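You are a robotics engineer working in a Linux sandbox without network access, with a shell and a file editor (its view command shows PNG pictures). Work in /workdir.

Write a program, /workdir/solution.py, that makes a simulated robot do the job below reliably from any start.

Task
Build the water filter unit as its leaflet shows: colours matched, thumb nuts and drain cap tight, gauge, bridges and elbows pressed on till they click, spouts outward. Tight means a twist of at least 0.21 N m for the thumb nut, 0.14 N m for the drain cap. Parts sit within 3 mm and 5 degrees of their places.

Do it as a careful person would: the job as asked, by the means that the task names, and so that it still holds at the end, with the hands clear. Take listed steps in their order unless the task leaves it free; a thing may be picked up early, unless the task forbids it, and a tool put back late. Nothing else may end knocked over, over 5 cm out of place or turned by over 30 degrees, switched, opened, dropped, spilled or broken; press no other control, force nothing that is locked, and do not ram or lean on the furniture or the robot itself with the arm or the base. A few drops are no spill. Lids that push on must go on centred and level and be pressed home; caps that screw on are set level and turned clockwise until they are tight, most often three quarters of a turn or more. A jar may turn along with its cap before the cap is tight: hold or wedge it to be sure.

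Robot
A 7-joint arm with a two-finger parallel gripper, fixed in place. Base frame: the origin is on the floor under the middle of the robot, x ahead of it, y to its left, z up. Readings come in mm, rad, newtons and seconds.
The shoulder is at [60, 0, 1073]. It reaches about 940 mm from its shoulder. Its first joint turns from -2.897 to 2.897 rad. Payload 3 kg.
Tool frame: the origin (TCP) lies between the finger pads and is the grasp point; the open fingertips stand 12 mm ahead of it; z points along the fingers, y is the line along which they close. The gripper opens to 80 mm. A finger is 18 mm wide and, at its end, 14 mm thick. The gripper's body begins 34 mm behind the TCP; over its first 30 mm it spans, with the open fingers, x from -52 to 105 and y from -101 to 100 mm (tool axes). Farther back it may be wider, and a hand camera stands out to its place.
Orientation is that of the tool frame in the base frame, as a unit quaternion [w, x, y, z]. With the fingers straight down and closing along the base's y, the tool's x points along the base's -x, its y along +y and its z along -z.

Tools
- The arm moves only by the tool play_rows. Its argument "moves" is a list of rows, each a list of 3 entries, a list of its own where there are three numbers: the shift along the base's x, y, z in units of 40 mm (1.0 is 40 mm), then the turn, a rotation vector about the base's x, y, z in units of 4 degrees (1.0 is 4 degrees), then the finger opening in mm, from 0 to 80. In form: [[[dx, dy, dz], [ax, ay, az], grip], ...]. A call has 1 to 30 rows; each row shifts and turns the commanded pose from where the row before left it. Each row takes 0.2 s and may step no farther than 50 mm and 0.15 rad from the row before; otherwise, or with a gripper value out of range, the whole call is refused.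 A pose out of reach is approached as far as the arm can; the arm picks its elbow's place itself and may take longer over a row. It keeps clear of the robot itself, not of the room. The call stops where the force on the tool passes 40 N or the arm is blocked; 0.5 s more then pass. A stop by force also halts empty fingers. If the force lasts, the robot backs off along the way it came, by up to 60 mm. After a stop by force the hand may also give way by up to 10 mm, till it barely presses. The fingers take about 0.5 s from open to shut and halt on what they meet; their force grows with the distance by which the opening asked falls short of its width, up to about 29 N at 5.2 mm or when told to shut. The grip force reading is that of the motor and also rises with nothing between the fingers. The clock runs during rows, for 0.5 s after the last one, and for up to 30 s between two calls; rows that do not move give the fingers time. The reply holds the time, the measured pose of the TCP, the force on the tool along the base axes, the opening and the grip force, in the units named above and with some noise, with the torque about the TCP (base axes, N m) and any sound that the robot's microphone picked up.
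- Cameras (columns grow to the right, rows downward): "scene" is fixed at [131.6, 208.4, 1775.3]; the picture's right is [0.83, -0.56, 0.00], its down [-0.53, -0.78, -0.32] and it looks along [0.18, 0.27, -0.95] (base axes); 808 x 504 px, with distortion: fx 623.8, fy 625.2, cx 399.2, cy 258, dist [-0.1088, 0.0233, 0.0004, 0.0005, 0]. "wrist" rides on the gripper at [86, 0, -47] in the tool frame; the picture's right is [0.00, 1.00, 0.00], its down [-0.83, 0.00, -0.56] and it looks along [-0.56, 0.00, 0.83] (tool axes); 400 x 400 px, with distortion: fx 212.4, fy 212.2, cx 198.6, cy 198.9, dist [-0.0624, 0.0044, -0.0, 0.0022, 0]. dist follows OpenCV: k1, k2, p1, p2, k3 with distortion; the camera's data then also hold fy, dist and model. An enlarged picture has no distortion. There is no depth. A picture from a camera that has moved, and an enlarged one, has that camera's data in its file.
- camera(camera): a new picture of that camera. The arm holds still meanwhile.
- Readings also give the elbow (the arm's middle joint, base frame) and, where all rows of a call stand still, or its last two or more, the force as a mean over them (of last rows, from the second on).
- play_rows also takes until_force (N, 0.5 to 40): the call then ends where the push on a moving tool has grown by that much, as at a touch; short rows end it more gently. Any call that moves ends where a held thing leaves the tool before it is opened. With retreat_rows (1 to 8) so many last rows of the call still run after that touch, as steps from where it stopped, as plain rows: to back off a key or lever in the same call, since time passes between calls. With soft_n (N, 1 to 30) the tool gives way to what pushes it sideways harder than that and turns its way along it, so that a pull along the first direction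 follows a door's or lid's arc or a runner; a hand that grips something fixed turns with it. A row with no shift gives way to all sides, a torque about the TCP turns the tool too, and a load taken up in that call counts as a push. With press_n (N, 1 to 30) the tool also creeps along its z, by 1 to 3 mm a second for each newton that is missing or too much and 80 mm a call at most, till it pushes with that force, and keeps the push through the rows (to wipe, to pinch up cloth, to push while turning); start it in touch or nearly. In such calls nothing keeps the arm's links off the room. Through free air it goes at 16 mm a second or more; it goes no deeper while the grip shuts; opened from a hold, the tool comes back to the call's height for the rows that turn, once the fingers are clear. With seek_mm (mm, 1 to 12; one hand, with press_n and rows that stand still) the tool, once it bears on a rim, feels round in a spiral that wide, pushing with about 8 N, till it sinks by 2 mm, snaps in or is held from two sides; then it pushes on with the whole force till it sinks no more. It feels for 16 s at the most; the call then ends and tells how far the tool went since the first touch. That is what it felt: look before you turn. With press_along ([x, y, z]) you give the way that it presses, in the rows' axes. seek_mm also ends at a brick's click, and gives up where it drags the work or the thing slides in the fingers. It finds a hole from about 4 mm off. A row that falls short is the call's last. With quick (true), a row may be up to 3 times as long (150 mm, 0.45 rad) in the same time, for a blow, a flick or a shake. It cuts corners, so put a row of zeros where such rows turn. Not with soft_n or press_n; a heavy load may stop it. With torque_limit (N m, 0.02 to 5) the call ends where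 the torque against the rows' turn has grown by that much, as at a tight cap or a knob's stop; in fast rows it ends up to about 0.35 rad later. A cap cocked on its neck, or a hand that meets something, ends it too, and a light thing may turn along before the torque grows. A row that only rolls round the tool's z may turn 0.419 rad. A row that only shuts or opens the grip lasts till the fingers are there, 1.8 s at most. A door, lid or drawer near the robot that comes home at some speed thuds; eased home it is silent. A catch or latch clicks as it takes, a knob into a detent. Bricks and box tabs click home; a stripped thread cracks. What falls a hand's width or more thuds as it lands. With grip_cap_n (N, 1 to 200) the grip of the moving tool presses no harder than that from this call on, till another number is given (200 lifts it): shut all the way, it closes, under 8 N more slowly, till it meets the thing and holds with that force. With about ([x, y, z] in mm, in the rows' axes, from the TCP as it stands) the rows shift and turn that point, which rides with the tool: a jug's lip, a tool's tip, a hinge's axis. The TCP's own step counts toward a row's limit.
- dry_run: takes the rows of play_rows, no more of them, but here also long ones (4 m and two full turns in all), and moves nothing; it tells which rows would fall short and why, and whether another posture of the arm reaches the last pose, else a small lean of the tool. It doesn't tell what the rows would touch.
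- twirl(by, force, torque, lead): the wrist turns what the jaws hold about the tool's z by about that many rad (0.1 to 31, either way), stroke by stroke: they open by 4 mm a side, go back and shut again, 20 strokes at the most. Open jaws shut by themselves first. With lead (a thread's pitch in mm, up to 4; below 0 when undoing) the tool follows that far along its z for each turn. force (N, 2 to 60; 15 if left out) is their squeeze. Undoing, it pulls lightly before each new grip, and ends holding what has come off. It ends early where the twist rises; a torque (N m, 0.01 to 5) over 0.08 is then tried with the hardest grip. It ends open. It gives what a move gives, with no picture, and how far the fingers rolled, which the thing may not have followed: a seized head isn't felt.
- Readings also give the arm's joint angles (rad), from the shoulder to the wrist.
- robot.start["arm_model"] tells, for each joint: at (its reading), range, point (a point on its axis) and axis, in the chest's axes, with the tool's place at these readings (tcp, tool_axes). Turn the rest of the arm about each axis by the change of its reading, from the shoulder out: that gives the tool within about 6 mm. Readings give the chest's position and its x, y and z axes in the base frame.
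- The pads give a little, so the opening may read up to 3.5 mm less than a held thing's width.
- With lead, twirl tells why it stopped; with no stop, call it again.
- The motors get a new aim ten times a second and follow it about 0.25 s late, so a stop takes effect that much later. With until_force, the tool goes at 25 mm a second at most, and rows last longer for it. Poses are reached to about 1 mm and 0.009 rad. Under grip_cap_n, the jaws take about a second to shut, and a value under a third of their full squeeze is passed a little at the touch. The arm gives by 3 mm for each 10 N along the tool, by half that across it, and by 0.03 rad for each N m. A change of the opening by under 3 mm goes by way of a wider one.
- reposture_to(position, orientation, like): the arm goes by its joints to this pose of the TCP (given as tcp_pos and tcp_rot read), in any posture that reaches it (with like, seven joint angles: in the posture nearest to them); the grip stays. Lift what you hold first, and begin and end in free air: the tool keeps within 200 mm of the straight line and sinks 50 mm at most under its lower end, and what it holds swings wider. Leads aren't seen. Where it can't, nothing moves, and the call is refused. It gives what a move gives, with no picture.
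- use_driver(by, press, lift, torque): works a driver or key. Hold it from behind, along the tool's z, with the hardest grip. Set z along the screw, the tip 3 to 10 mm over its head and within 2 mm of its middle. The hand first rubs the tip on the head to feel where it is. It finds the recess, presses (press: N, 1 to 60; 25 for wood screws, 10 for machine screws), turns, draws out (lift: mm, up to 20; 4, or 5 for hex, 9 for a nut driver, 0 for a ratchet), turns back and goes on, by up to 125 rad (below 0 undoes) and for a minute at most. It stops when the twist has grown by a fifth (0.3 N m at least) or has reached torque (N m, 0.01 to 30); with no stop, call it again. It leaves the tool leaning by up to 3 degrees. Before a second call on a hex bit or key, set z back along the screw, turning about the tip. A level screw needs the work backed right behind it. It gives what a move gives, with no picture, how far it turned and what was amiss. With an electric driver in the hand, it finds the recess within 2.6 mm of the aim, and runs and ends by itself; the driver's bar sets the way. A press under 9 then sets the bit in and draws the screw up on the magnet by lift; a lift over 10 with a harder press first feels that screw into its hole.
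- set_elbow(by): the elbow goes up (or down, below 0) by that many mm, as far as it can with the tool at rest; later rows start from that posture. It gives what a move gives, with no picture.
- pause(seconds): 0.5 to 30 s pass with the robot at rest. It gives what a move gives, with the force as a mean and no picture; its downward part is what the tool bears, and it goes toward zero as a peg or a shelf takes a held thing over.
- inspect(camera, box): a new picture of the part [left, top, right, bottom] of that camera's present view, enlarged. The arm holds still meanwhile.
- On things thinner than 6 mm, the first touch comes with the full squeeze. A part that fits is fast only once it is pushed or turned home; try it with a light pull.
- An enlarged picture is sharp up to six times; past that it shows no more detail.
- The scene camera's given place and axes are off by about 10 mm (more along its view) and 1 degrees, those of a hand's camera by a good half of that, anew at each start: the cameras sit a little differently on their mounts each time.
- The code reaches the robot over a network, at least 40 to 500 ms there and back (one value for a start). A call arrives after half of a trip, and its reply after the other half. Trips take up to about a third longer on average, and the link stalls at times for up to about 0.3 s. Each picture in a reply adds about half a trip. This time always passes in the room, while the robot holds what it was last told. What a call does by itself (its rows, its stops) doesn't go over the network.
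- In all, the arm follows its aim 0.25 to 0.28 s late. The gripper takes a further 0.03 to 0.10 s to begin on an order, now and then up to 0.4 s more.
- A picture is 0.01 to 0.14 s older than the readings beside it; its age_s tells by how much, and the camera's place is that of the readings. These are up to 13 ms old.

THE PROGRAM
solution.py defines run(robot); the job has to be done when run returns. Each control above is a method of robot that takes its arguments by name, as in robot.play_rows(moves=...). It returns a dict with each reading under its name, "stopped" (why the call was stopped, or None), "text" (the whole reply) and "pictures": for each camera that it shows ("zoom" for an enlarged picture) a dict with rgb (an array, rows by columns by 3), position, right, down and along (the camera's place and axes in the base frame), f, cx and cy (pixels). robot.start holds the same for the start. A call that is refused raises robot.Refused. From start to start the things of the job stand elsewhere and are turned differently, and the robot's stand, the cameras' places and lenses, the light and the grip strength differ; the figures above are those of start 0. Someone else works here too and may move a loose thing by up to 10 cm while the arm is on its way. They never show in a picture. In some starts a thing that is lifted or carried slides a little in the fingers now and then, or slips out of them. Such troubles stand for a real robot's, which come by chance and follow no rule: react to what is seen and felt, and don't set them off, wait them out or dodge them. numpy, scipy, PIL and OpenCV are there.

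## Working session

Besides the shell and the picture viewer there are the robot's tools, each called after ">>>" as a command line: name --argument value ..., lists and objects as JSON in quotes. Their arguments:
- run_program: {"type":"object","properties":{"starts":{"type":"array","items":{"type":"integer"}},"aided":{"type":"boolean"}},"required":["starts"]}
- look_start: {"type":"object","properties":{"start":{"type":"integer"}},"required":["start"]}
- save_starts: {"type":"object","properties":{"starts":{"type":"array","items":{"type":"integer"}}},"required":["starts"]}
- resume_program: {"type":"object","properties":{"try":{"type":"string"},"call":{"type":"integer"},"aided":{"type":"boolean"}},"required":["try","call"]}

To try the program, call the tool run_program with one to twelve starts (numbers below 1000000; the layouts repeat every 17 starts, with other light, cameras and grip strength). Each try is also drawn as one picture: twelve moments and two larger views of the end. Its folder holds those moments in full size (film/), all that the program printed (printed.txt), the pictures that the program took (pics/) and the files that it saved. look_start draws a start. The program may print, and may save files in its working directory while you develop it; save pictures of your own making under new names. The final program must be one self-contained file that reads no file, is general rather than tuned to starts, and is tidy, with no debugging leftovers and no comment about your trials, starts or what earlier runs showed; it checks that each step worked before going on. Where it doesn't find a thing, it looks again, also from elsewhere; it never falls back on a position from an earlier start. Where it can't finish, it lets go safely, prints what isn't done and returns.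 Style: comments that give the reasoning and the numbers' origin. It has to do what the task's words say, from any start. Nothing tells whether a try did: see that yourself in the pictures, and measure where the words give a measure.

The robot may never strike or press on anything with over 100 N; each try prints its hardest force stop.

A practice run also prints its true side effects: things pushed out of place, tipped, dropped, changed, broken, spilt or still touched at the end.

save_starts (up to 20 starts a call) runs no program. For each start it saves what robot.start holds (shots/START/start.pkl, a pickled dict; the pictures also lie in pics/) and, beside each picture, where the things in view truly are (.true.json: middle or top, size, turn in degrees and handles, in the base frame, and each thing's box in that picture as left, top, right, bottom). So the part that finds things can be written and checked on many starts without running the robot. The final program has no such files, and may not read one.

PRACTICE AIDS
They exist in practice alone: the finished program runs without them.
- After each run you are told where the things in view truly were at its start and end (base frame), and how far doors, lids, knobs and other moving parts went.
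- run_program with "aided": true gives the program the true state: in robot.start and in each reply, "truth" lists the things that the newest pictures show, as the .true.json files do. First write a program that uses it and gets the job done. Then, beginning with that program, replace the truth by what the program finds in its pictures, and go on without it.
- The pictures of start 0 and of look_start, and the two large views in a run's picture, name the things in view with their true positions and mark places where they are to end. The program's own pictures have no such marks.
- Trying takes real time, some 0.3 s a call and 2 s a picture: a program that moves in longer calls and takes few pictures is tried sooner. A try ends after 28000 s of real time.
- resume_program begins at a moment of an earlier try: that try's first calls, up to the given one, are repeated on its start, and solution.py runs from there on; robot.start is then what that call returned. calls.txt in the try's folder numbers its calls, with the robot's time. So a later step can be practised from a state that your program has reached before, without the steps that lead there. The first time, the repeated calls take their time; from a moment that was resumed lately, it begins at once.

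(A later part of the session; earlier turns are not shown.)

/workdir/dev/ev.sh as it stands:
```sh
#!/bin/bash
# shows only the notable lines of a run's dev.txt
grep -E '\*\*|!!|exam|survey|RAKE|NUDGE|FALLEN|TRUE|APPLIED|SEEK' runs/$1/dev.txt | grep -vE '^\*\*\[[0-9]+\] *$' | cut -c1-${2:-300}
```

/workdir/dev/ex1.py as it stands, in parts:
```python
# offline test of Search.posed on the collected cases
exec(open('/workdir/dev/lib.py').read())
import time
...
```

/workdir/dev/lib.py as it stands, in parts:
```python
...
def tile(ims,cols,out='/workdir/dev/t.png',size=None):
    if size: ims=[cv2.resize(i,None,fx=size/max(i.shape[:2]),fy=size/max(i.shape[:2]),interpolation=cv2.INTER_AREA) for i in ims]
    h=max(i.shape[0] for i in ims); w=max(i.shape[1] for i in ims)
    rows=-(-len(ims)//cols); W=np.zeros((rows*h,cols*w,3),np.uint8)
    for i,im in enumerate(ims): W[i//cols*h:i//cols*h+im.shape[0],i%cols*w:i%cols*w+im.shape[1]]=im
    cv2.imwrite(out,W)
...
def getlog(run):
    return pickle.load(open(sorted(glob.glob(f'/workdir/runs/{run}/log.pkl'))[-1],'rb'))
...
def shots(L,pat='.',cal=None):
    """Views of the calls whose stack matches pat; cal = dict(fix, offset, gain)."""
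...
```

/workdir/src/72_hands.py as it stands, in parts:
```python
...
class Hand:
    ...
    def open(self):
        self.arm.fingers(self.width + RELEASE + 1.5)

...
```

>>> run_program --starts '[34,35,36,38,39,40,41,42,43,44,46,50]' --aided true

```text
start 34: the program ran to its end; ended at 2214 s after 1123 calls; force stops 0; side effects: none; picture: runs/034_start34/film.png
truly, at the start (base frame, mm): filter base middle [412.0, 435.0, 841.0], turned -48.0 degrees; sediment cartridge middle [754.0, 416.0, 814.0], turned 11.0 degrees; carbon cartridge middle [222.0, 319.0, 814.0], turned 159.0 degrees; membrane cartridge middle [605.0, 299.0, 814.0], turned -23.0 degrees; mineral cartridge middle [146.0, 598.0, 814.0], turned 109.0 degrees; seal ring middle [351.0, 679.0, 744.0], turned -45.0 degrees; seal ring middle [272.0, 599.0, 744.0], turned 171.0 degrees; seal ring middle [392.0, 654.0, 744.0], turned 47.0 degrees; seal ring middle [54.0, 622.0, 744.0], turned -137.0 degrees; filter head middle [302.0, 382.0, 757.0], turned -46.0 degrees; pressure gauge middle [440.0, 163.0, 754.0], turned 30.0 degrees; drain cap middle [429.0, 90.0, 749.0], turned -68.0 degrees; thumb nut middle [565.0, 447.0, 748.0], turned 112.0 degrees; thumb nut middle [513.0, 199.0, 748.0], turned -30.0 degrees; bridge pipe middle [91.0, 452.0, 755.0], turned -54.0 degrees; bridge pipe middle [532.0, 514.0, 755.0], turned 162.0 degrees
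truly, at the end (base frame, mm): filter base middle [412.0, 435.0, 841.0], turned -48.0 degrees; sediment cartridge middle [373.0, 514.0, 840.0], turned 158.0 degrees; carbon cartridge middle [411.0, 472.0, 840.0], turned -53.0 degrees; membrane cartridge middle [448.0, 431.0, 840.0], turned -26.0 degrees; mineral cartridge middle [486.0, 389.0, 840.0], turned 177.0 degrees; filter head middle [429.0, 451.0, 921.0], turned -48.0 degrees; pressure gauge middle [348.0, 456.0, 780.0], turned 142.0 degrees; drain cap middle [426.0, 370.0, 775.0], turned 178.0 degrees; thumb nut middle [334.0, 556.0, 934.0], turned -70.0 degrees; thumb nut middle [524.0, 345.0, 934.0], turned -155.0 degrees; bridge pipe middle [429.0, 451.0, 942.0], turned -48.0 degrees; bridge pipe middle [467.0, 410.0, 942.0], turned 132.0 degrees; bridge pipe middle [392.0, 493.0, 942.0], turned 132.0 degrees; inlet elbow middle [360.0, 528.0, 942.0], turned -47.0 degrees; outlet elbow middle [499.0, 375.0, 942.0], turned -47.0 degrees; filter leaflet middle [612.0, 661.0, 873.0], turned -41.0 degrees
[817] Setback: the thumb nut isn't where it was
[1123] Done: the filter unit is built.
[1123] cpu 95 s, rss 459, calls 1124, pictures 180

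start 35: the simulator could not run this start; take another

start 36: the program ran to its end; ended at 2005 s after 1140 calls; force stops 0; side effects: none; picture: runs/034_start36/film.png
truly, at the start (base frame, mm): filter base middle [567.0, 268.0, 841.0], turned -45.0 degrees; sediment cartridge middle [700.0, 306.0, 814.0], turned -45.0 degrees; carbon cartridge middle [380.0, 425.0, 814.0], turned 30.0 degrees; membrane cartridge middle [803.0, 148.0, 814.0], turned 140.0 degrees; mineral cartridge middle [480.0, 491.0, 814.0], turned -175.0 degrees; seal ring middle [266.0, 274.0, 744.0], turned -171.0 degrees; seal ring middle [517.0, 21.0, 744.0], turned -68.0 degrees; seal ring middle [320.0, 342.0, 744.0], turned -146.0 degrees; seal ring middle [244.0, 377.0, 744.0], turned 80.0 degrees; filter head middle [520.0, 155.0, 757.0], turned -45.0 degrees; pressure gauge middle [895.0, 273.0, 754.0], turned -167.0 degrees; drain cap middle [642.0, 336.0, 749.0], turned -138.0 degrees; thumb nut middle [704.0, 127.0, 748.0], turned -50.0 degrees; thumb nut middle [821.0, 218.0, 748.0], turned -60.0 degrees; bridge pipe middle [338.0, 264.0, 755.0], turned -89.0 degrees; bridge pipe middle [500.0, 83.0, 755.0], turned 49.0 degrees
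truly, at the end (base frame, mm): filter base middle [567.0, 268.0, 841.0], turned -45.0 degrees; sediment cartridge middle [526.0, 345.0, 840.0], turned 174.0 degrees; carbon cartridge middle [565.0, 304.0, 840.0], turned 24.0 degrees; membrane cartridge middle [604.0, 264.0, 840.0], turned -60.0 degrees; mineral cartridge middle [644.0, 224.0, 840.0], turned -116.0 degrees; filter head middle [584.0, 284.0, 921.0], turned -45.0 degrees; pressure gauge middle [503.0, 286.0, 780.0], turned -105.0 degrees; drain cap middle [585.0, 203.0, 775.0], turned -171.0 degrees; thumb nut middle [485.0, 386.0, 934.0], turned -122.0 degrees; thumb nut middle [684.0, 183.0, 934.0], turned -58.0 degrees; bridge pipe middle [584.0, 284.0, 942.0], turned -46.0 degrees; bridge pipe middle [623.0, 245.0, 942.0], turned 134.0 degrees; bridge pipe middle [545.0, 324.0, 942.0], turned 135.0 degrees; inlet elbow middle [512.0, 358.0, 942.0], turned -46.0 degrees; outlet elbow middle [656.0, 211.0, 942.0], turned -46.0 degrees; filter leaflet middle [709.0, 516.0, 873.0], turned -40.0 degrees
[1140] Done: the filter unit is built.
[1140] cpu 112 s, rss 440, calls 1141, pictures 180

start 38: the program ran to its end; ended at 2485 s after 1262 calls; force stops 0; side effects: none; picture: runs/034_start38/film.png
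truly, at the start (base frame, mm): filter base middle [549.0, 335.0, 841.0], turned -44.0 degrees; sediment cartridge middle [775.0, 238.0, 814.0], turned -143.0 degrees; carbon cartridge middle [200.0, 452.0, 814.0], turned -13.0 degrees; membrane cartridge middle [657.0, 154.0, 814.0], turned 32.0 degrees; mineral cartridge middle [700.0, 379.0, 814.0], turned 44.0 degrees; seal ring middle [412.0, 491.0, 744.0], turned -107.0 degrees; seal ring middle [308.0, 570.0, 744.0], turned 64.0 degrees; seal ring middle [334.0, 253.0, 744.0], turned 39.0 degrees; seal ring middle [368.0, 444.0, 744.0], turned -19.0 degrees; filter head middle [458.0, 233.0, 757.0], turned -43.0 degrees; pressure gauge middle [760.0, 165.0, 754.0], turned -44.0 degrees; drain cap middle [389.0, 206.0, 749.0], turned 153.0 degrees; thumb nut middle [507.0, 67.0, 748.0], turned -81.0 degrees; thumb nut middle [852.0, 227.0, 748.0], turned 100.0 degrees; bridge pipe middle [578.0, 488.0, 755.0], turned 21.0 degrees; bridge pipe middle [471.0, 120.0, 755.0], turned 125.0 degrees
truly, at the end (base frame, mm): filter base middle [551.0, 336.0, 841.0], turned -45.0 degrees; sediment cartridge middle [510.0, 413.0, 840.0], turned 177.0 degrees; carbon cartridge middle [549.0, 373.0, 840.0], turned -88.0 degrees; membrane cartridge middle [588.0, 333.0, 840.0], turned -38.0 degrees; mineral cartridge middle [628.0, 294.0, 840.0], turned -41.0 degrees; filter head middle [568.0, 353.0, 921.0], turned -45.0 degrees; pressure gauge middle [487.0, 354.0, 780.0], turned -24.0 degrees; drain cap middle [569.0, 272.0, 775.0], turned 132.0 degrees; thumb nut middle [668.0, 253.0, 934.0], turned 133.0 degrees; thumb nut middle [468.0, 454.0, 934.0], turned -56.0 degrees; bridge pipe middle [529.0, 393.0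, 942.0], turned -45.0 degrees; bridge pipe middle [608.0, 313.0, 942.0], turned -45.0 degrees; bridge pipe middle [568.0, 353.0, 942.0], turned -45.0 degrees; inlet elbow middle [495.0, 426.0, 942.0], turned -45.0 degrees; outlet elbow middle [641.0, 280.0, 942.0], turned -45.0 degrees; filter leaflet middle [774.0, 571.0, 873.0], turned -34.0 degrees
[574] Setback: something was in the way
[1262] Done: the filter unit is built.
[1262] cpu 138 s, rss 418, calls 1263, pictures 203

start 39: the program ran to its end; ended at 2480 s after 1168 calls; force stops 0; side effects: none; picture: runs/034_start39/film.png
truly, at the start (base frame, mm): filter base middle [268.0, 627.0, 841.0], turned 4.0 degrees; sediment cartridge middle [521.0, 747.0, 814.0], turned 6.0 degrees; carbon cartridge middle [38.0, 647.0, 814.0], turned 4.0 degrees; membrane cartridge middle [530.0, 685.0, 814.0], turned 0.0 degrees; mineral cartridge middle [11.0, 796.0, 814.0], turned -10.0 degrees; seal ring middle [59.0, 709.0, 744.0], turned -41.0 degrees; seal ring middle [-62.0, 583.0, 744.0], turned 138.0 degrees; seal ring middle [248.0, 443.0, 744.0], turned 59.0 degrees; seal ring middle [14.0, 553.0, 744.0], turned -149.0 degrees; filter head middle [246.0, 518.0, 757.0], turned 0.0 degrees; pressure gauge middle [485.0, 514.0, 754.0], turned 16.0 degrees; drain cap middle [537.0, 458.0, 749.0], turned 171.0 degrees; thumb nut middle [320.0, 763.0, 748.0], turned 174.0 degrees; thumb nut middle [421.0, 739.0, 748.0], turned -2.0 degrees; bridge pipe middle [68.0, 449.0, 755.0], turned 89.0 degrees; bridge pipe middle [243.0, 765.0, 755.0], turned 178.0 degrees
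truly, at the end (base frame, mm): filter base middle [267.0, 627.0, 841.0], turned 4.0 degrees; sediment cartridge middle [181.0, 646.0, 840.0], turned -40.0 degrees; carbon cartridge middle [237.0, 650.0, 840.0], turned 33.0 degrees; membrane cartridge middle [293.0, 654.0, 840.0], turned 165.0 degrees; mineral cartridge middle [349.0, 658.0, 840.0], turned 94.0 degrees; filter head middle [265.0, 651.0, 921.0], turned 4.0 degrees; pressure gauge middle [212.0, 590.0, 780.0], turned 40.0 degrees; drain cap middle [327.0, 599.0, 775.0], turned 18.0 degrees; thumb nut middle [407.0, 661.0, 934.0], turned 119.0 degrees; thumb nut middle [124.0, 641.0, 934.0], turned -74.0 degrees; bridge pipe middle [209.0, 647.0, 942.0], turned -176.0 degrees; bridge pipe middle [320.0, 655.0, 942.0], turned -176.0 degrees; bridge pipe middle [265.0, 651.0, 942.0], turned -176.0 degrees; inlet elbow middle [162.0, 644.0, 942.0], turned 5.0 degrees
[1168] Done: the filter unit is built.
[1168] cpu 108 s, rss 457, calls 1169, pictures 184

start 40: the simulator could not run this start; take another

start 41: the simulator could not run this start; take another

start 42: the program did not end by itself; ended at 121 s after 106 calls; force stops 0; side effects: none; picture: runs/034_start42/film.png
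truly, at the start (base frame, mm): filter base middle [274.0, 582.0, 841.0], turned 0.0 degrees; sediment cartridge middle [458.0, 747.0, 814.0], turned 13.0 degrees; carbon cartridge middle [37.0, 441.0, 814.0], turned -121.0 degrees; membrane cartridge middle [513.0, 643.0, 814.0], turned 88.0 degrees; mineral cartridge middle [20.0, 641.0, 814.0], turned 140.0 degrees; seal ring middle [129.0, 408.0, 744.0], turned 24.0 degrees; seal ring middle [251.0, 715.0, 744.0], turned -162.0 degrees; seal ring middle [-59.0, 502.0, 744.0], turned 152.0 degrees; seal ring middle [68.0, 372.0, 744.0], turned 172.0 degrees; filter head middle [326.0, 467.0, 757.0], turned 3.0 degrees; pressure gauge middle [468.0, 380.0, 754.0], turned 84.0 degrees; drain cap middle [529.0, 746.0, 749.0], turned 2.0 degrees; thumb nut middle [420.0, 680.0, 748.0], turned -15.0 degrees; thumb nut middle [542.0, 572.0, 748.0], turned -2.0 degrees; bridge pipe middle [78.0, 534.0, 755.0], turned 99.0 degrees; bridge pipe middle [126.0, 473.0, 755.0], turned -76.0 degrees
truly, at the end (base frame, mm): filter base middle [274.0, 582.0, 841.0], turned 0.0 degrees; sediment cartridge middle [458.0, 747.0, 814.0], turned 13.0 degrees; membrane cartridge middle [513.0, 643.0, 814.0], turned 88.0 degrees; mineral cartridge middle [20.0, 641.0, 814.0], turned 140.0 degrees; seal ring middle [129.0, 408.0, 744.0], turned 24.0 degrees; seal ring middle [251.0, 715.0, 744.0], turned -162.0 degrees; seal ring middle [-59.0, 502.0, 744.0], turned 152.0 degrees; filter head middle [326.0, 467.0, 757.0], turned 3.0 degrees; pressure gauge middle [468.0, 380.0, 754.0], turned 84.0 degrees; drain cap middle [529.0, 746.0, 749.0], turned 2.0 degrees; thumb nut middle [420.0, 680.0, 748.0], turned -15.0 degrees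; thumb nut middle [542.0, 572.0, 748.0], turned -2.0 degrees; bridge pipe middle [78.0, 534.0, 755.0], turned 99.0 degrees; bridge pipe middle [126.0, 473.0, 755.0], turned -76.0 degrees; bridge pipe middle [552.0, 409.0, 755.0], turned 84.0 degrees; inlet elbow middle [478.0, 574.0, 755.0], turned 6.0 degrees

start 43: the program ran to its end; ended at 2099 s after 1197 calls; force stops 0; side effects: none; picture: runs/034_start43/film.png
truly, at the start (base frame, mm): filter base middle [605.0, 364.0, 841.0], turned -45.0 degrees; sediment cartridge middle [725.0, 434.0, 814.0], turned 170.0 degrees; carbon cartridge middle [390.0, 592.0, 814.0], turned -130.0 degrees; membrane cartridge middle [762.0, 181.0, 814.0], turned -62.0 degrees; mineral cartridge middle [485.0, 562.0, 814.0], turned 54.0 degrees; seal ring middle [378.0, 302.0, 744.0], turned 165.0 degrees; seal ring middle [404.0, 427.0, 744.0], turned 42.0 degrees; seal ring middle [498.0, 629.0, 744.0], turned 134.0 degrees; seal ring middle [290.0, 529.0, 744.0], turned 90.0 degrees; filter head middle [532.0, 282.0, 757.0], turned -49.0 degrees; pressure gauge middle [812.0, 261.0, 754.0], turned -37.0 degrees; drain cap middle [667.0, 143.0, 749.0], turned -44.0 degrees; thumb nut middle [861.0, 321.0, 748.0], turned 110.0 degrees; thumb nut middle [744.0, 360.0, 748.0], turned 45.0 degrees; bridge pipe middle [415.0, 512.0, 755.0], turned -164.0 degrees; bridge pipe middle [591.0, 88.0, 755.0], turned -111.0 degrees
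truly, at the end (base frame, mm): filter base middle [607.0, 365.0, 841.0], turned -46.0 degrees; sediment cartridge middle [566.0, 442.0, 840.0], turned 164.0 degrees; carbon cartridge middle [605.0, 402.0, 840.0], turned -156.0 degrees; membrane cartridge middle [644.0, 361.0, 840.0], turned -49.0 degrees; mineral cartridge middle [683.0, 321.0, 840.0], turned 83.0 degrees; filter head middle [624.0, 381.0, 921.0], turned -46.0 degrees; pressure gauge middle [543.0, 384.0, 780.0], turned 26.0 degrees; drain cap middle [624.0, 300.0, 775.0], turned -124.0 degrees; thumb nut middle [525.0, 483.0, 934.0], turned -15.0 degrees; thumb nut middle [723.0, 280.0, 934.0], turned 174.0 degrees; bridge pipe middle [586.0, 422.0, 942.0], turned 134.0 degrees; bridge pipe middle [663.0, 341.0, 942.0], turned -46.0 degrees; bridge pipe middle [624.0, 381.0, 942.0], turned 134.0 degrees; inlet elbow middle [553.0, 456.0, 942.0], turned -47.0 degrees; outlet elbow middle [696.0, 307.0, 942.0], turned -46.0 degrees; filter leaflet middle [798.0, 614.0, 873.0], turned -37.0 degrees
[682] Setback: the seal ring isn't where it was
[1197] Done: the filter unit is built.
[1197] cpu 115 s, rss 456, calls 1198, pictures 192

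start 44: the simulator could not run this start; take another

start 46: the program ran to its end; ended at 1129 s after 634 calls; force stops 0; side effects: none; picture: runs/034_start46/film.png
truly, at the start (base frame, mm): filter base middle [633.0, 315.0, 841.0], turned -46.0 degrees; sediment cartridge middle [841.0, 266.0, 814.0], turned 73.0 degrees; carbon cartridge middle [320.0, 410.0, 814.0], turned -178.0 degrees; membrane cartridge middle [813.0, 147.0, 814.0], turned -26.0 degrees; mineral cartridge middle [574.0, 535.0, 814.0], turned -26.0 degrees; seal ring middle [456.0, 245.0, 744.0], turned -65.0 degrees; seal ring middle [632.0, 465.0, 744.0], turned -138.0 degrees; seal ring middle [469.0, 452.0, 744.0], turned -123.0 degrees; seal ring middle [362.0, 319.0, 744.0], turned -44.0 degrees; filter head middle [543.0, 251.0, 757.0], turned -42.0 degrees; pressure gauge middle [741.0, 46.0, 754.0], turned -158.0 degrees; drain cap middle [797.0, 337.0, 749.0], turned 115.0 degrees; thumb nut middle [683.0, 445.0, 748.0], turned -98.0 degrees; thumb nut middle [702.0, 5.0, 748.0], turned -141.0 degrees; bridge pipe middle [501.0, 601.0, 755.0], turned -134.0 degrees; bridge pipe middle [558.0, 131.0, 755.0], turned 46.0 degrees
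truly, at the end (base frame, mm): filter base middle [633.0, 315.0, 841.0], turned -46.0 degrees; sediment cartridge middle [841.0, 266.0, 814.0], turned 73.0 degrees; carbon cartridge middle [320.0, 410.0, 814.0], turned -178.0 degrees; membrane cartridge middle [813.0, 147.0, 814.0], turned -26.0 degrees; mineral cartridge middle [391.0, 436.0, 814.0], turned 7.0 degrees; seal ring middle [456.0, 245.0, 744.0], turned -65.0 degrees; seal ring middle [468.0, 552.0, 744.0], turned 140.0 degrees; seal ring middle [469.0, 452.0, 744.0], turned -123.0 degrees; seal ring middle [362.0, 319.0, 744.0], turned -44.0 degrees; filter head middle [543.0, 251.0, 757.0], turned -42.0 degrees; pressure gauge middle [569.0, 334.0, 780.0], turned -14.0 degrees; drain cap middle [874.0, 303.0, 749.0], turned 113.0 degrees; thumb nut middle [482.0, 170.0, 748.0], turned 111.0 degrees; thumb nut middle [702.0, 5.0, 748.0], turned -141.0 degrees; bridge pipe middle [533.0, 592.0, 755.0], turned 164.0 degrees; bridge pipe middle [558.0, 131.0, 755.0], turned 46.0 degrees
[113] Setback: the drain cap isn't where it was
[471] Setback: no way to go on
[531] Setback: no way to go on
[581] Setback: no way to go on
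[632] Setback: no way to go on
[634] Not done: drain cap, orange cartridge, black cartridge, teal cartridge, green cartridge, seal ring, seal ring, seal ring, seal ring, head, thumb nut, thumb nut, bridge, bridge, bridge, red elbow, blue elbow
[634] cpu 131 s, rss 462, calls 635, pictures 171

start 50: the program ran to its end; ended at 2073 s after 1237 calls; force stops 0; side effects: none; picture: runs/034_start50/film.png
truly, at the start (base frame, mm): filter base middle [640.0, 329.0, 841.0], turned -45.0 degrees; sediment cartridge middle [771.0, 349.0, 814.0], turned 48.0 degrees; carbon cartridge middle [559.0, 543.0, 814.0], turned -96.0 degrees; membrane cartridge middle [849.0, 232.0, 814.0], turned 65.0 degrees; mineral cartridge middle [330.0, 351.0, 814.0], turned 30.0 degrees; seal ring middle [585.0, 648.0, 744.0], turned 72.0 degrees; seal ring middle [672.0, 443.0, 744.0], turned 59.0 degrees; seal ring middle [367.0, 404.0, 744.0], turned -30.0 degrees; seal ring middle [473.0, 518.0, 744.0], turned 169.0 degrees; filter head middle [559.0, 247.0, 757.0], turned -45.0 degrees; pressure gauge middle [769.0, 151.0, 754.0], turned 167.0 degrees; drain cap middle [536.0, 172.0, 749.0], turned -32.0 degrees; thumb nut middle [659.0, 33.0, 748.0], turned -164.0 degrees; thumb nut middle [702.0, -10.0, 748.0], turned -58.0 degrees; bridge pipe middle [407.0, 284.0, 755.0], turned 33.0 degrees; bridge pipe middle [714.0, 104.0, 755.0], turned -129.0 degrees
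truly, at the end (base frame, mm): filter base middle [639.0, 329.0, 841.0], turned -45.0 degrees; sediment cartridge middle [597.0, 406.0, 840.0], turned -2.0 degrees; carbon cartridge middle [637.0, 366.0, 840.0], turned -146.0 degrees; membrane cartridge middle [676.0, 326.0, 840.0], turned -135.0 degrees; mineral cartridge middle [716.0, 287.0, 840.0], turned 125.0 degrees; filter head middle [656.0, 346.0, 921.0], turned -45.0 degrees; pressure gauge middle [575.0, 346.0, 780.0], turned 158.0 degrees; drain cap middle [657.0, 264.0, 775.0], turned -15.0 degrees; thumb nut middle [556.0, 446.0, 934.0], turned 52.0 degrees; thumb nut middle [757.0, 245.0, 934.0], turned 177.0 degrees; bridge pipe middle [656.0, 346.0, 942.0], turned 135.0 degrees; bridge pipe middle [616.0, 386.0, 942.0], turned -45.0 degrees; bridge pipe middle [695.0, 307.0, 942.0], turned 135.0 degrees; inlet elbow middle [583.0, 420.0, 942.0], turned -45.0 degrees; outlet elbow middle [729.0, 273.0, 942.0], turned -45.0 degrees; filter leaflet middle [831.0, 502.0, 873.0], turned -47.0 degrees
[31] Setback: the base's labels were seen too seldom
[63] Setback: the base's labels were seen too seldom
[1029] Setback: the bridge isn't where it was
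[1237] Done: the filter unit is built.
[1237] cpu 108 s, rss 433, calls 1238, pictures 218
```

```bash
cd /workdir; dmesg 2>/dev/null | grep -iE 'oom|killed' | tail; ls -la --time-style=full-iso runs/034_start*/dev.txt runs/034_start*/printed.txt; ls runs/034_start42 runs/034_start35; cat runs/034_start42/printed.txt; cat runs/034_start42/dev.txt; tail -3 runs/034_start42/calls.txt; free -m
```

```text
-rw-r--r-- 1 agent agent 3317 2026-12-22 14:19:36.528293330 +0000 runs/034_start34/dev.txt
-rw-r--r-- 1 agent agent  138 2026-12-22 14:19:36.528293330 +0000 runs/034_start34/printed.txt
-rw-r--r-- 1 agent agent    0 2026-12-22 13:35:18.096166240 +0000 runs/034_start35/dev.txt
-rw-r--r-- 1 agent agent    0 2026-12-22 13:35:17.617872230 +0000 runs/034_start35/printed.txt
-rw-r--r-- 1 agent agent 3376 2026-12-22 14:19:49.180293935 +0000 runs/034_start36/dev.txt
-rw-r--r-- 1 agent agent   91 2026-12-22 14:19:49.180293935 +0000 runs/034_start36/printed.txt
-rw-r--r-- 1 agent agent 3852 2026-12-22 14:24:46.040308127 +0000 runs/034_start38/dev.txt
-rw-r--r-- 1 agent agent  131 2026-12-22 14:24:46.040308127 +0000 runs/034_start38/printed.txt
-rw-r--r-- 1 agent agent 3498 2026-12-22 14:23:25.204304262 +0000 runs/034_start39/dev.txt
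-rw-r--r-- 1 agent agent   91 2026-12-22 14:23:25.204304262 +0000 runs/034_start39/printed.txt
-rw-r--r-- 1 agent agent    0 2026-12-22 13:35:19.268166296 +0000 runs/034_start40/dev.txt
-rw-r--r-- 1 agent agent    0 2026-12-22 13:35:18.791879649 +0000 runs/034_start40/printed.txt
-rw-r--r-- 1 agent agent    0 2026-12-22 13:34:32.616164066 +0000 runs/034_start41/dev.txt
-rw-r--r-- 1 agent agent    0 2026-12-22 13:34:32.217332828 +0000 runs/034_start41/printed.txt
-rw-r--r-- 1 agent agent  123 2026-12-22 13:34:35.437157886 +0000 runs/034_start42/dev.txt
-rw-r--r-- 1 agent agent    0 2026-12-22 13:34:32.868164078 +0000 runs/034_start42/printed.txt
-rw-r--r-- 1 agent agent 3731 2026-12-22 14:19:16.720292383 +0000 runs/034_start43/dev.txt
-rw-r--r-- 1 agent agent  139 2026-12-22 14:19:16.720292383 +0000 runs/034_start43/printed.txt
-rw-r--r-- 1 agent agent    0 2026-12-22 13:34:32.092164041 +0000 runs/034_start44/dev.txt
-rw-r--r-- 1 agent agent    0 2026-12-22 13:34:31.658507555 +0000 runs/034_start44/printed.txt
-rw-r--r-- 1 agent agent 3453 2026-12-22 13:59:33.868235836 +0000 runs/034_start46/dev.txt
-rw-r--r-- 1 agent agent  435 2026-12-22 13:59:33.868235836 +0000 runs/034_start46/printed.txt
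-rw-r--r-- 1 agent agent 3795 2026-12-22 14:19:40.960293542 +0000 runs/034_start50/dev.txt
-rw-r--r-- 1 agent agent  243 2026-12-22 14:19:40.960293542 +0000 runs/034_start50/printed.txt
runs/034_start35:
dev.txt
pics
printed.txt
solution.py

runs/034_start42:
calls.txt
dev.txt
film
film.png
pics
printed.txt
solution.py
 !![2 play_r] stopped in row 2: the arm was blocked (arm near the robot's body); the commanded pose is now the measured one104 119.2 s play_rows
105 120.5 s pause
106 120.7 s camera
               total        used        free      shared  buff/cache   available
Mem:            3984         353        3567          13         294        3630
Swap:              0           0           0
```

```bash
cd /workdir; cut -c1-260 runs/034_start46/dev.txt; for s in 34 36 38 39 43 50; do echo == $s; dev/ev.sh 034_start$s 260; done
```

```text
#105 drain cap(98,134)>(-285,-15) c1.6 L10 s0.0 pin(0.0,0.0)0.07
**[113] Setback: the drain cap isn't where it was base(0.0,0.0)0.92
  #137 exam drain cap(172,162,14) t90 -> (176,166,9) t0 m0.72 sc0.00 new0.00 no TRUE(-0.4,0.5,-0.1) t0
  #147 exam drain cap(-335,77,35) t180 -> (-333,100,14) t90 m0.07 sc-0.00 new-0.00 no TRUE(26.6,-23.3,1.3) t0
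  #156 exam drain cap(98,134,9) t0 -> (98,134,9) t0 m0.04 sc0.00 new0.00 no TRUE(76.2,-34.4,-0.1) t0
#156 survey 3 ['drain cap'] -> ['drain cap']
  #185 exam drain cap(177,166,9) t0 -> (176,166,9) t0 m0.65 sc0.00 new0.00 no TRUE(-1.1,0.3,-0.1) t0
  #197 exam drain cap(-122,24,40) t90 -> (-124,26,40) t90 m0.38 sc0.32 new0.32 no TRUE(65.9,42.7,-35.7) t0
  #208 exam drain cap(316,40,40) t90 -> (293,11,14) t90 m0.28 sc0.06 new-0.02 no TRUE(-30.7,36.2,60.3) t0
#208 survey 8 ['drain cap'] -> ['drain cap']
  #237 exam drain cap(174,164,14) t90 -> (177,170,0) t180 m0.64 sc0.00 new0.00 no TRUE(-4.7,-1.7,8.4) t0
  #241 exam drain cap(41,224,35) t0 -> (39,220,14) t90 m0.55 sc0.47 new0.30 no TRUE(54.9,-136.1,-4.7) t0
  #244 exam drain cap(83,219,40) t90 -> (86,222,14) t90 m0.62 sc0.48 new0.26 no TRUE(21.0,-103.5,-4.7) t0
#244 survey 8 ['drain cap'] -> ['drain cap']
#244 thumb nut(-60,126)>(0,-210) c1.1 L20 s0.8 pin(0.7,-0.2)0.77 hold(-0.6,1.4,0.3)0.88
#274 blue elbow(29,122)>(-285,-15) c0.2 L0 s0.0 pin(-0.8,-0.2)0.85 hold(-0.4,0.2,-0.7,-0.5)0.92
#304 green cartridge(-200,109)>(-255,-90) c0.3 L0 s0.0 pin(0.1,0.4)0.83 hold(0.4,0.3,-0.1)0.85
#331 bridge(-297,102)>(-270,120) c0.7 L20 s0.0 pin(0.6,1.1)0.91 hold(-1.0,0.4,0.6)0.77
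#357 seal ring(-109,103)>(-285,45) c1.8 L20 s0.0 pin(0.6,0.5)0.93 hold(-0.0,0.1,-1.0)0.91
#385 gauge(270,-108) c0.1 L0 s0.0 pin(-0.5,-0.0)0.79 hold(-0.5,-0.3,-2.0)0.77 aim(0.6,0.7)0.86 end(-0.2,0.2,-0.3)
  #445 exam drain cap(177,166,9) t0 -> (176,166,9) t0 m0.74 sc0.00 new0.00 no TRUE(-0.8,0.4,-0.1) t0
  #458 exam drain cap(151,33,35) t0 -> (148,43,9) t0 m0.32 sc0.11 new0.11 no TRUE(107.4,65.8,-0.1) t0
  #471 exam drain cap(-123,26,40) t90 -> (-124,26,40) t90 m0.34 sc0.31 new0.31 no TRUE(2.7,-88.1,0.3) t0
#471 survey 8 ['drain cap'] -> ['drain cap']
**[471] Setback: no way to go on base(-0.1,-0.1)0.92
  #507 exam drain cap(175,165,9) t180 -> (177,170,-2) t180 m0.64 sc0.00 new0.00 no TRUE(-4.8,-1.8,10.6) t0
  #520 exam drain cap(-124,26,40) t90 -> (-124,28,40) t90 m0.37 sc0.30 new0.30 no TRUE(2.1,-89.5,0.3) t0
  #531 exam drain cap(97,-278,40) t90 -> (84,-279,9) t0 m0.12 sc-0.00 new-0.03 no TRUE(68.3,70.4,5.9) t0
#531 survey 8 ['drain cap'] -> ['drain cap']
**[531] Setback: no way to go on base(-0.1,-0.0)0.92
  #568 exam drain cap(174,164,14) t90 -> (177,170,-0) t180 m0.64 sc0.00 new0.00 no TRUE(-4.8,-1.9,8.9) t0
  #581 exam drain cap(-125,25,40) t90 -> (-124,28,40) t90 m0.39 sc0.30 new0.30 no TRUE(1.6,-89.5,0.3) t0
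#581 survey 8 ['drain cap'] -> ['drain cap']
**[581] Setback: no way to go on base(0.5,0.1)0.92
  #617 exam drain cap(177,166,9) t0 -> (176,166,9) t0 m0.77 sc0.00 new0.00 no TRUE(-1.2,0.6,-0.1) t0
  #632 exam drain cap(-125,29,165) t0 -> (-122,27,14) t90 m0.66 sc0.42 new0.42 YES TRUE(0.6,-86.9,26.3) t0
#632 survey 8 ['drain cap'] -> []
**[632] Setback: no way to go on
**[634] Not done: drain cap, orange cartridge, black cartridge, teal cartridge, green cartridge, seal ring, seal ring, seal ring, seal ring, head, thumb nut, thumb nut, bridge, bridge, bridge, red elbow, blue elbow
**[634] 
cpu 131 s, rss 462, calls 635, pictures 171
== 34
#219 gauge(221,-161) c0.1 L10 s0.0 pin(-0.6,0.7)0.73 hold(0.1,0.2,-0.9)0.73 aim(-0.2,0.1)0.90 SEEK end(0.5,-0.5,0.0)
**[817] Setback: the thumb nut isn't where it was base(-0.2,0.1)0.93
  #845 exam thumb nut(256,-4,8) t0 -> (256,-4,8) t0 m1.29 sc0.95 new0.95 YES TRUE(0.1,-0.3,0.4) t0
#845 survey 3 ['thumb nut'] -> []
#937 bridge(-165,-194) c0.0 L10 s0.0 pin(0.4,-0.4)0.84 hold(-0.1,-0.2,0.8)0.66 aim(0.4,0.4)0.64 SEEK end(0.1,-0.1,-0.1)
#1078 red elbow(104,-203) c0.3 L10 s0.0 pin(-0.7,0.2,-3.3)0.88 hold(-0.3,-0.2,-0.7,1.3)0.83 aim(-0.8,0.6)0.79 SEEK end(1.6,0.2,-0.2) align(-1.6,-0.0,1.3)0.89 base(0.4,0.1)0.93
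**[1123] Done: the filter unit is built.
== 36
#220 orange cartridge(-75,-194)>(-75,-194) c0.0 L20 s0.0 RAKE gauge(229,236)>(229,161) c1.6 L35 slant15 pin(-0.6,0.1)0.88 hold(0.3,0.1,-0.2)0.94 hold(0.4,0.1,-0.3)0.84
  #280 exam gauge(229,161,14) t0 -> (227,158,14) t0 m1.10 sc0.75 new0.75 YES TRUE(-0.5,0.6,-0.1) t0
#280 survey 3 ['gauge'] -> []
#869 thumb nut(-255,-165) c0.3 L0 s0.0 pin(0.0,-0.1)0.90 hold(-0.1,-0.1,0.5)0.84 aim(0.4,-0.9)0.65 SEEK T(12,8,13,18,25,34,25,38)True end(-0.5,0.7,0.2) base(0.8,0.7,-0.5)0.93
#1063 blue elbow(5,-181) c0.0 L10 s0.0 pin(0.6,0.7,-0.8)0.86 hold(-0.1,-0.0,-0.3,-1.0)0.81 aim(0.1,-0.7)0.80 SEEK end(-1.8,0.4,-0.3) align(-1.1,0.3,-1.0)0.62
**[1140] Done: the filter unit is built.
== 38
#248 gauge(270,26) c0.2 L20 s0.0 pin(-0.6,0.6)0.64 hold(-0.1,-0.5,0.6)0.87 aim(0.3,0.5)0.84 SEEK end(-0.1,-0.4,-0.1)
**[574] Setback: something was in the way base(0.0,-0.3)0.92
  #602 exam head(-49,-97,17) t0 -> (-49,-97,17) t0 m1.23 sc0.69 new0.69 YES TRUE(0.2,0.6,0.1) t0
#680 NUDGE head(-49,-97,17)>(-47,-172) c0.9 L0 pin(-0.4,0.2)0.79
  #715 exam head(-48,-173,17) t0 -> (-48,-173,17) t0 m1.26 sc0.68 new0.68 YES TRUE(-0.2,0.7,0.1) t0
#715 survey 3 ['head'] -> []
#990 thumb nut(159,-221) c0.2 L0 s0.0 pin(-1.4,0.1)0.85 hold(-0.1,0.0,0.2)0.86 aim(1.0,-1.3)0.64 SEEK T(-8,19,14,22,27,29,42)True end(-0.6,0.4,0.4) base(1.4,1.3,-0.5)0.92
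#1218 red elbow(222,-127) c0.1 L0 s0.0 pin(-0.5,1.0,-1.7)0.90 hold(-0.3,-0.3,-0.4,-0.9)0.87 aim(-0.7,1.6)0.78 SEEK end(1.4,-0.4,-0.3) align(-1.5,0.1)0.90 base(0.1,-0.2)0.92
**[1262] Done: the filter unit is built.
== 39
#219 green cartridge(-245,188)>(-245,188) c0.0 L10 s0.0 RAKE thumb nut(160,101)>(89,125) c1.4 L10 slant0 pin(0.3,-1.2)0.85 hold(0.1,-0.3,-0.0)0.88 hold(-0.0,-0.3,-0.0)0.81
  #277 exam thumb nut(91,129,8) t0 -> (91,129,8) t0 m1.36 sc0.96 new0.96 YES TRUE(0.3,0.2,1.1) t0
#277 survey 3 ['thumb nut'] -> []
#790 thumb nut(121,-180) c0.0 L0 s0.0 pin(-0.5,-0.1)0.89 hold(-0.2,0.6,0.6)0.84 aim(-1.2,0.0)0.62 SEEK T(-9,12,13,15,16,25,23,27,28,50)True end(0.4,0.3,1.2) base(-1.0,0.9,0.3)0.92
#1093 blue elbow(150,-225) c0.0 L0 s0.0 pin(-0.4,0.8,-0.4)0.90 hold(-0.2,-0.3,-0.5,0.2)0.82 aim(0.2,-0.1)0.70 SEEK end(-1.5,0.3,-0.3) align(-0.7,-0.3)0.70
**[1168] Done: the filter unit is built.
== 43
#191 teal cartridge(60,-210)>(60,-210) c0.0 L30 s0.0 RAKE thumb nut(210,150)>(137,169) c1.1 L30 slant0 pin(-0.6,0.3)0.75 hold(0.3,-0.1,-0.2)0.73 hold(0.2,0.1,-0.3)0.79
  #255 exam thumb nut(141,173,15) t90 -> (142,179,8) t0 m1.31 sc0.95 new0.95 YES TRUE(-0.5,0.1,-0.0) t0
#255 survey 3 ['thumb nut'] -> []
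#286 gauge(220,75) c0.6 L30 s0.0 pin(-0.5,1.7)0.69 hold-skip aim(-0.1,0.3)0.70 SEEK end(-0.0,-0.3,-0.1)
**[682] Setback: the seal ring isn't where it was base(0.0,0.2)0.92
  #711 exam seal ring(-240,-93,4) t0 -> (-241,-93,4) t0 m1.43 sc0.99 new0.99 YES TRUE(-0.3,0.0,-0.5) t0
#711 survey 3 ['seal ring'] -> []
#1019 bridge(-240,-35) c0.1 L0 s0.0 pin(-1.3,-1.2,0.9)0.73 hold(-0.1,-0.3,0.2)0.43 TRUE(0.1,-0.2,0.1) t2 aim(-0.3,-0.2)0.65 end(-0.5,0.9,-0.1)
#1119 blue elbow(254,-85) c0.0 L0 s0.0 pin(1.3,1.0,-0.3)0.89 hold(-0.1,0.0,-0.2,-1.5)0.86 aim(0.5,-1.0)0.76 SEEK end(-1.8,0.8,-0.2) align(-1.6,0.4,-0.4)0.78
**[1197] Done: the filter unit is built.
== 50
**[31] Setback: the base's labels were seen too seldom
**[63] Setback: the base's labels were seen too seldom
#250 green cartridge(-235,-205)>(-235,-205) c0.0 L0 s0.0 RAKE seal ring(-57,102)>(15,83) c0.8 L0 slant0 pin(0.8,-0.5)0.87 hold(0.3,-0.4,-0.2)0.88 hold(0.2,-0.4,-0.3)0.87
  #310 exam seal ring(13,79,4) t0 -> (12,79,4) t0 m1.38 sc0.97 new0.97 YES TRUE(-0.2,-0.3,0.3) t0
#310 survey 3 ['seal ring'] -> []
**[1029] Setback: the bridge isn't where it was base(-0.1,0.1)0.93
  #1057 exam bridge(149,-111,15) t0 -> (150,-111,15) t0 m1.31 sc0.95 new0.95 YES TRUE(-0.1,0.1,0.2) t0
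#1057 survey 3 ['bridge'] -> []
#1084 bridge(-133,-197) c0.0 L10 s0.0 pin(0.9,-0.1)0.89 hold(0.2,-0.3,0.3)0.83 aim(-0.5,0.4)0.58 SEEK end(-0.7,-0.2,-0.2)
#1194 blue elbow(279,6) c0.3 L10 s0.4 pin(0.4,0.5,1.6)0.84 hold(0.1,-0.8,-0.4,0.6)0.76 aim(-0.2,-0.1)0.45 SEEK end(-1.0,-0.2,-0.2) align(-1.0,-0.2,-0.7)0.74 base(-0.1,0.2)0.93
**[1237] Done: the filter unit is built.
```

```bash
cd /workdir; export OMP_NUM_THREADS=1; cat dev/ex1.py | head -40; cat src/50_sight.py; cat > dev/v1.py <<'E'
exec(open('/workdir/dev/lib.py').read())
run,a,b=sys.argv[1],int(sys.argv[2]),int(sys.argv[3])
L=getlog(run); V=[v for v in shots({'calls':L['calls'][:b+1]},'.',L['survey']) if a<=v.i<=b]
ims=[]
for v in V:
    im=cv2.resize(v.rgb[...,::-1],(380,380)); cv2.putText(im,v.tag,(3,12),0,.45,(0,255,255),1); ims.append(im)
tile(ims,4)
E
python3 dev/v1.py 034_start46 113 137
```

```text
# offline test of Search.posed on the collected cases
exec(open('/workdir/dev/lib.py').read())
import time
C=pickle.load(open(sys.argv[1],'rb')); ims=[]
for c in C:
    tag='%s %d %s'%(c['run'][4:],c['n'],c['name'])
    if len(sys.argv)>2 and not re.search(sys.argv[2],tag+' real'*int(c['real'])): continue
    cal=c['cal']; views=[]; kind=KN[c['name']]; B=Pose(*cal['base']); Bi=B.inv()
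    for p,st,T in c['pics']:
        p=unpack(p); p['position']=p['position']-cal['offset']; v=View(p,cal['fix']); v.tool=tp(st); v.hiders=placed(finger_solids(st['width']),v.tool,hide=True); v.balance(cal['gain']); views.append(v)
    if not views or not c['mark']: continue
    m=c['mark']; known=[Thing(KN[t[0]],Pose(t[1],t[2])) for t in [m['base']]+m['loose']+m['fitted']]
    known=[t for t in known if not(t.kind is kind and np.linalg.norm((t.middle-c['mid'])[:2])<60 and c['real'])]
    rest=min(kind.rests,key=lambda r:abs(r.tilt/DEG-c['t'])); R=Thing(kind,rest)
    S=Search(views,known,c["mid"][2]-R.middle[2],kind.paints)
    rough=S.best([Thing(kind,t.pose.shifted(c['mid']-t.middle)) for t in kind.turned(rest,c['mid'])])
    if kind is HEAD: rough=S.find(kind,kind.rests,lambda p:True)[0][1]; print(Bi(rough.middle),rough.pose.tilt)
    cols=np.vstack([columns_of(t.kind,t.pose) for t in known])
    t0=time.time(); levels=np.append(B.p[2],[col[6] for col in cols if gaps(np.array([[[*rough.middle[:2],0,0]]]),col[None])<15])
    thing,merit=S.posed(rough,levels)
    T=c['pics'][-1][2]; t=min(T,key=lambda t:np.linalg.norm(t['centre']-thing.middle)+99*(c['name'].split()[-1] not in t['name']))
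    print(tag,'REAL' if c['real'] else '    ',Bi(thing.middle).round(),'t%.0f'%(thing.pose.tilt/DEG),'m%.2f'%merit,'sc%.2f'%(S.score(thing) or 0),*([(t['centre']-thing.middle).round(1),'t',t['tilt']] if c['real'] else []),'%.0fs'%(time.time()-t0),flush=True)
    ims+=[draw(v,thing.solids,kind.paints,1,tag+' %.2f'%merit) for v in views]
if len(ims)<40: tile(ims,6,size=250)
# ---------------------------------------------------------------- seeing

class Eyes:
    """Takes pictures and corrects what the robot says of the hand camera's place."""

    def __init__(self, robot, arm):
        self.robot, self.arm = robot, arm
        self.lens = View(robot.start["pictures"]["wrist"])
        self.mount = arm.pose.inv() @ self.lens.given
        self.offset, self.fix = np.zeros(3), np.zeros(6)
        self.gain = np.ones(3, np.float32)

    def develop(self, picture):
        view = View({**picture, "position": picture["position"] - self.offset}, self.fix)
        view.tool = self.arm.pose
        view.hiders = placed(finger_solids(self.arm.width), view.tool, hide=True)
        view.balance(self.gain)
        return view

    def wide(self):
        self.arm.rest()
        return self.develop(self.robot.camera(camera="wrist")["pictures"]["wrist"])

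    def zoom(self, points, margin):
        """An enlarged picture of these points and margin mm about them; 68 px is the sharpest."""
        self.arm.rest()
        camera = (self.arm.pose @ self.mount).nudged(self.fix)
        points = np.atleast_2d(points)
        uv = self.lens.project(points, camera)
        depth = max(((points - camera.p) @ camera.R[:, 2]).min(), 30)
        size = self.lens.size.min()
        half = np.clip(np.ptp(uv, axis=0).max() / 2 + margin * self.lens.f[0] / depth, 34, size / 2)
        middle = np.clip((uv.min(0) + uv.max(0)) / 2, half, size - half)
        box = [int(a) for a in (*(middle - half), *(middle + half))]
        return self.develop(self.robot.inspect(camera="wrist", box=box)["pictures"]["zoom"])

    def scene(self):
        view = View(self.robot.camera(camera="scene")["pictures"]["scene"])
        view.balance()
        return view

    def pose_for(self, point, axes, z):
        """The tool's pose with these axes and at the level z whose camera looks straight at the point."""
        along = axes @ self.mount.R[:, 2]
        place = point - axes @ self.mount.p
        return Pose(place + along * (z - place[2]) / along[2], axes)

    def calibrate(self, views, base):
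        """Fits the camera's mount and the base's pose to many views of the two labels."""
        # The camera's given place and the TCP's reading differ by a steady mm or so.
        slopes = np.vstack([np.hstack([v.tool.R, np.eye(3)]) for v in views] + [0.1 * np.eye(6)[3:]])
        apart = np.concatenate([v.given.p - v.tool.p for v in views] + [np.zeros(3)])
        self.mount.p, self.offset = np.split(np.linalg.lstsq(slopes, apart, rcond=None)[0], 2)
        seen = []
        for view in views:
            view.given = view.given.shifted(-self.offset)
            for spot, label in zip(LABEL_SPOTS, LABELS):
                places, areas = blobs(view, label.colour, base(spot)[2])
                miss = np.linalg.norm(places - base(spot), axis=1) + 1e3 * (abs(areas - 520) > 200)
                if miss.min(initial=1e3) < 30:
                    seen.append((view, spot, view.project(places[miss.argmin()])))
        if len(seen) < 6:
            raise Setback("the base's labels were seen too seldom")

        def pose_of(x):
            return base.nudged([*x[:3], 0, 0, x[3]])

        def camera_of(view, x):
            return view.given.nudged(x[4:])

        def misses(x):
            return np.concatenate([x / prior] + [
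                (view.project(pose_of(x)(spot), camera_of(view, x)) - uv) / view.px_per_mm(base(spot))
                for view, spot, uv in seen])

        prior = np.array([20, 20, 20, 0.1, 6, 6, 6, 0.012, 0.012, 0.012])
        x = least_squares(misses, np.zeros(10), x_scale=prior, loss="soft_l1").x
        x, share = fit(views, BASE.solids, ("red", "blue"), pose_of, x, prior, (3, 1.5, 1, 1),
                       camera_of=camera_of)
        if share < 0.55:
            raise Setback("the views of the base's labels disagree")
        self.fix = x[4:]
        return pose_of(x)


def blobs(view, colour, z, free=1):
    """The middles and areas of this paint's patches, taken to lie at the level z."""
    mask = (view.paint(colour) > 0.5).astype(np.uint8) & free
    _, _, stats, middles = cv2.connectedComponentsWithStats(mask)
    keep = stats[1:, cv2.CC_STAT_AREA] >= 4
    places = view.on_level(middles[1:][keep], z)
    scale = np.array([view.px_per_mm(p) for p in places])
    return places, stats[1:, cv2.CC_STAT_AREA][keep] / scale ** 2


def between_marks(red, blue, z):
    """The frame at the level z midway between a red mark and a blue one, with x toward the blue."""
    return Pose.flat(*(red + blue)[:2] / 2, z, heading(blue - red))


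def labelled(red, blue, level):
    """The base's pose, given where its labels are."""
    return between_marks(red, blue, level) @ Pose(-LABEL_SPOTS.mean(0) * [1, 1, 0])


def find_base(views, level):
    """A red and a blue label the right way apart on a dark plate; None if there is no such pair."""
    reds, blues = ([p for view in views for p, area in zip(*blobs(view, label.colour, level + PLATE_TOP))
                    if 120 < area < 900] for label in LABELS)
    plate = grid(np.linspace(-110, 110, 12), [-45, -30, -15, 0], PLATE_TOP)
    best, most = None, 0.45
    for red, blue in itertools.product(reds, blues):
        misfit = abs(np.linalg.norm(blue - red) / np.ptp(LABEL_SPOTS[:, 0]) - 1)
        if misfit > 0.08:
            continue
        pose, dark = labelled(red, blue, level), np.zeros(len(plate), bool)
        for view in views:
            uv = view.project(pose(plate))
            rgb = view.sample(uv[None])[0]
            dark |= view.inside(uv) & (rgb.max(1) < 0.8 * view.grey) & (np.ptp(rgb, axis=1) < 0.3 * rgb.max(1))
        if dark.mean() - 3 * misfit > most:
            best, most = pose, dark.mean() - 3 * misfit
    return best
```

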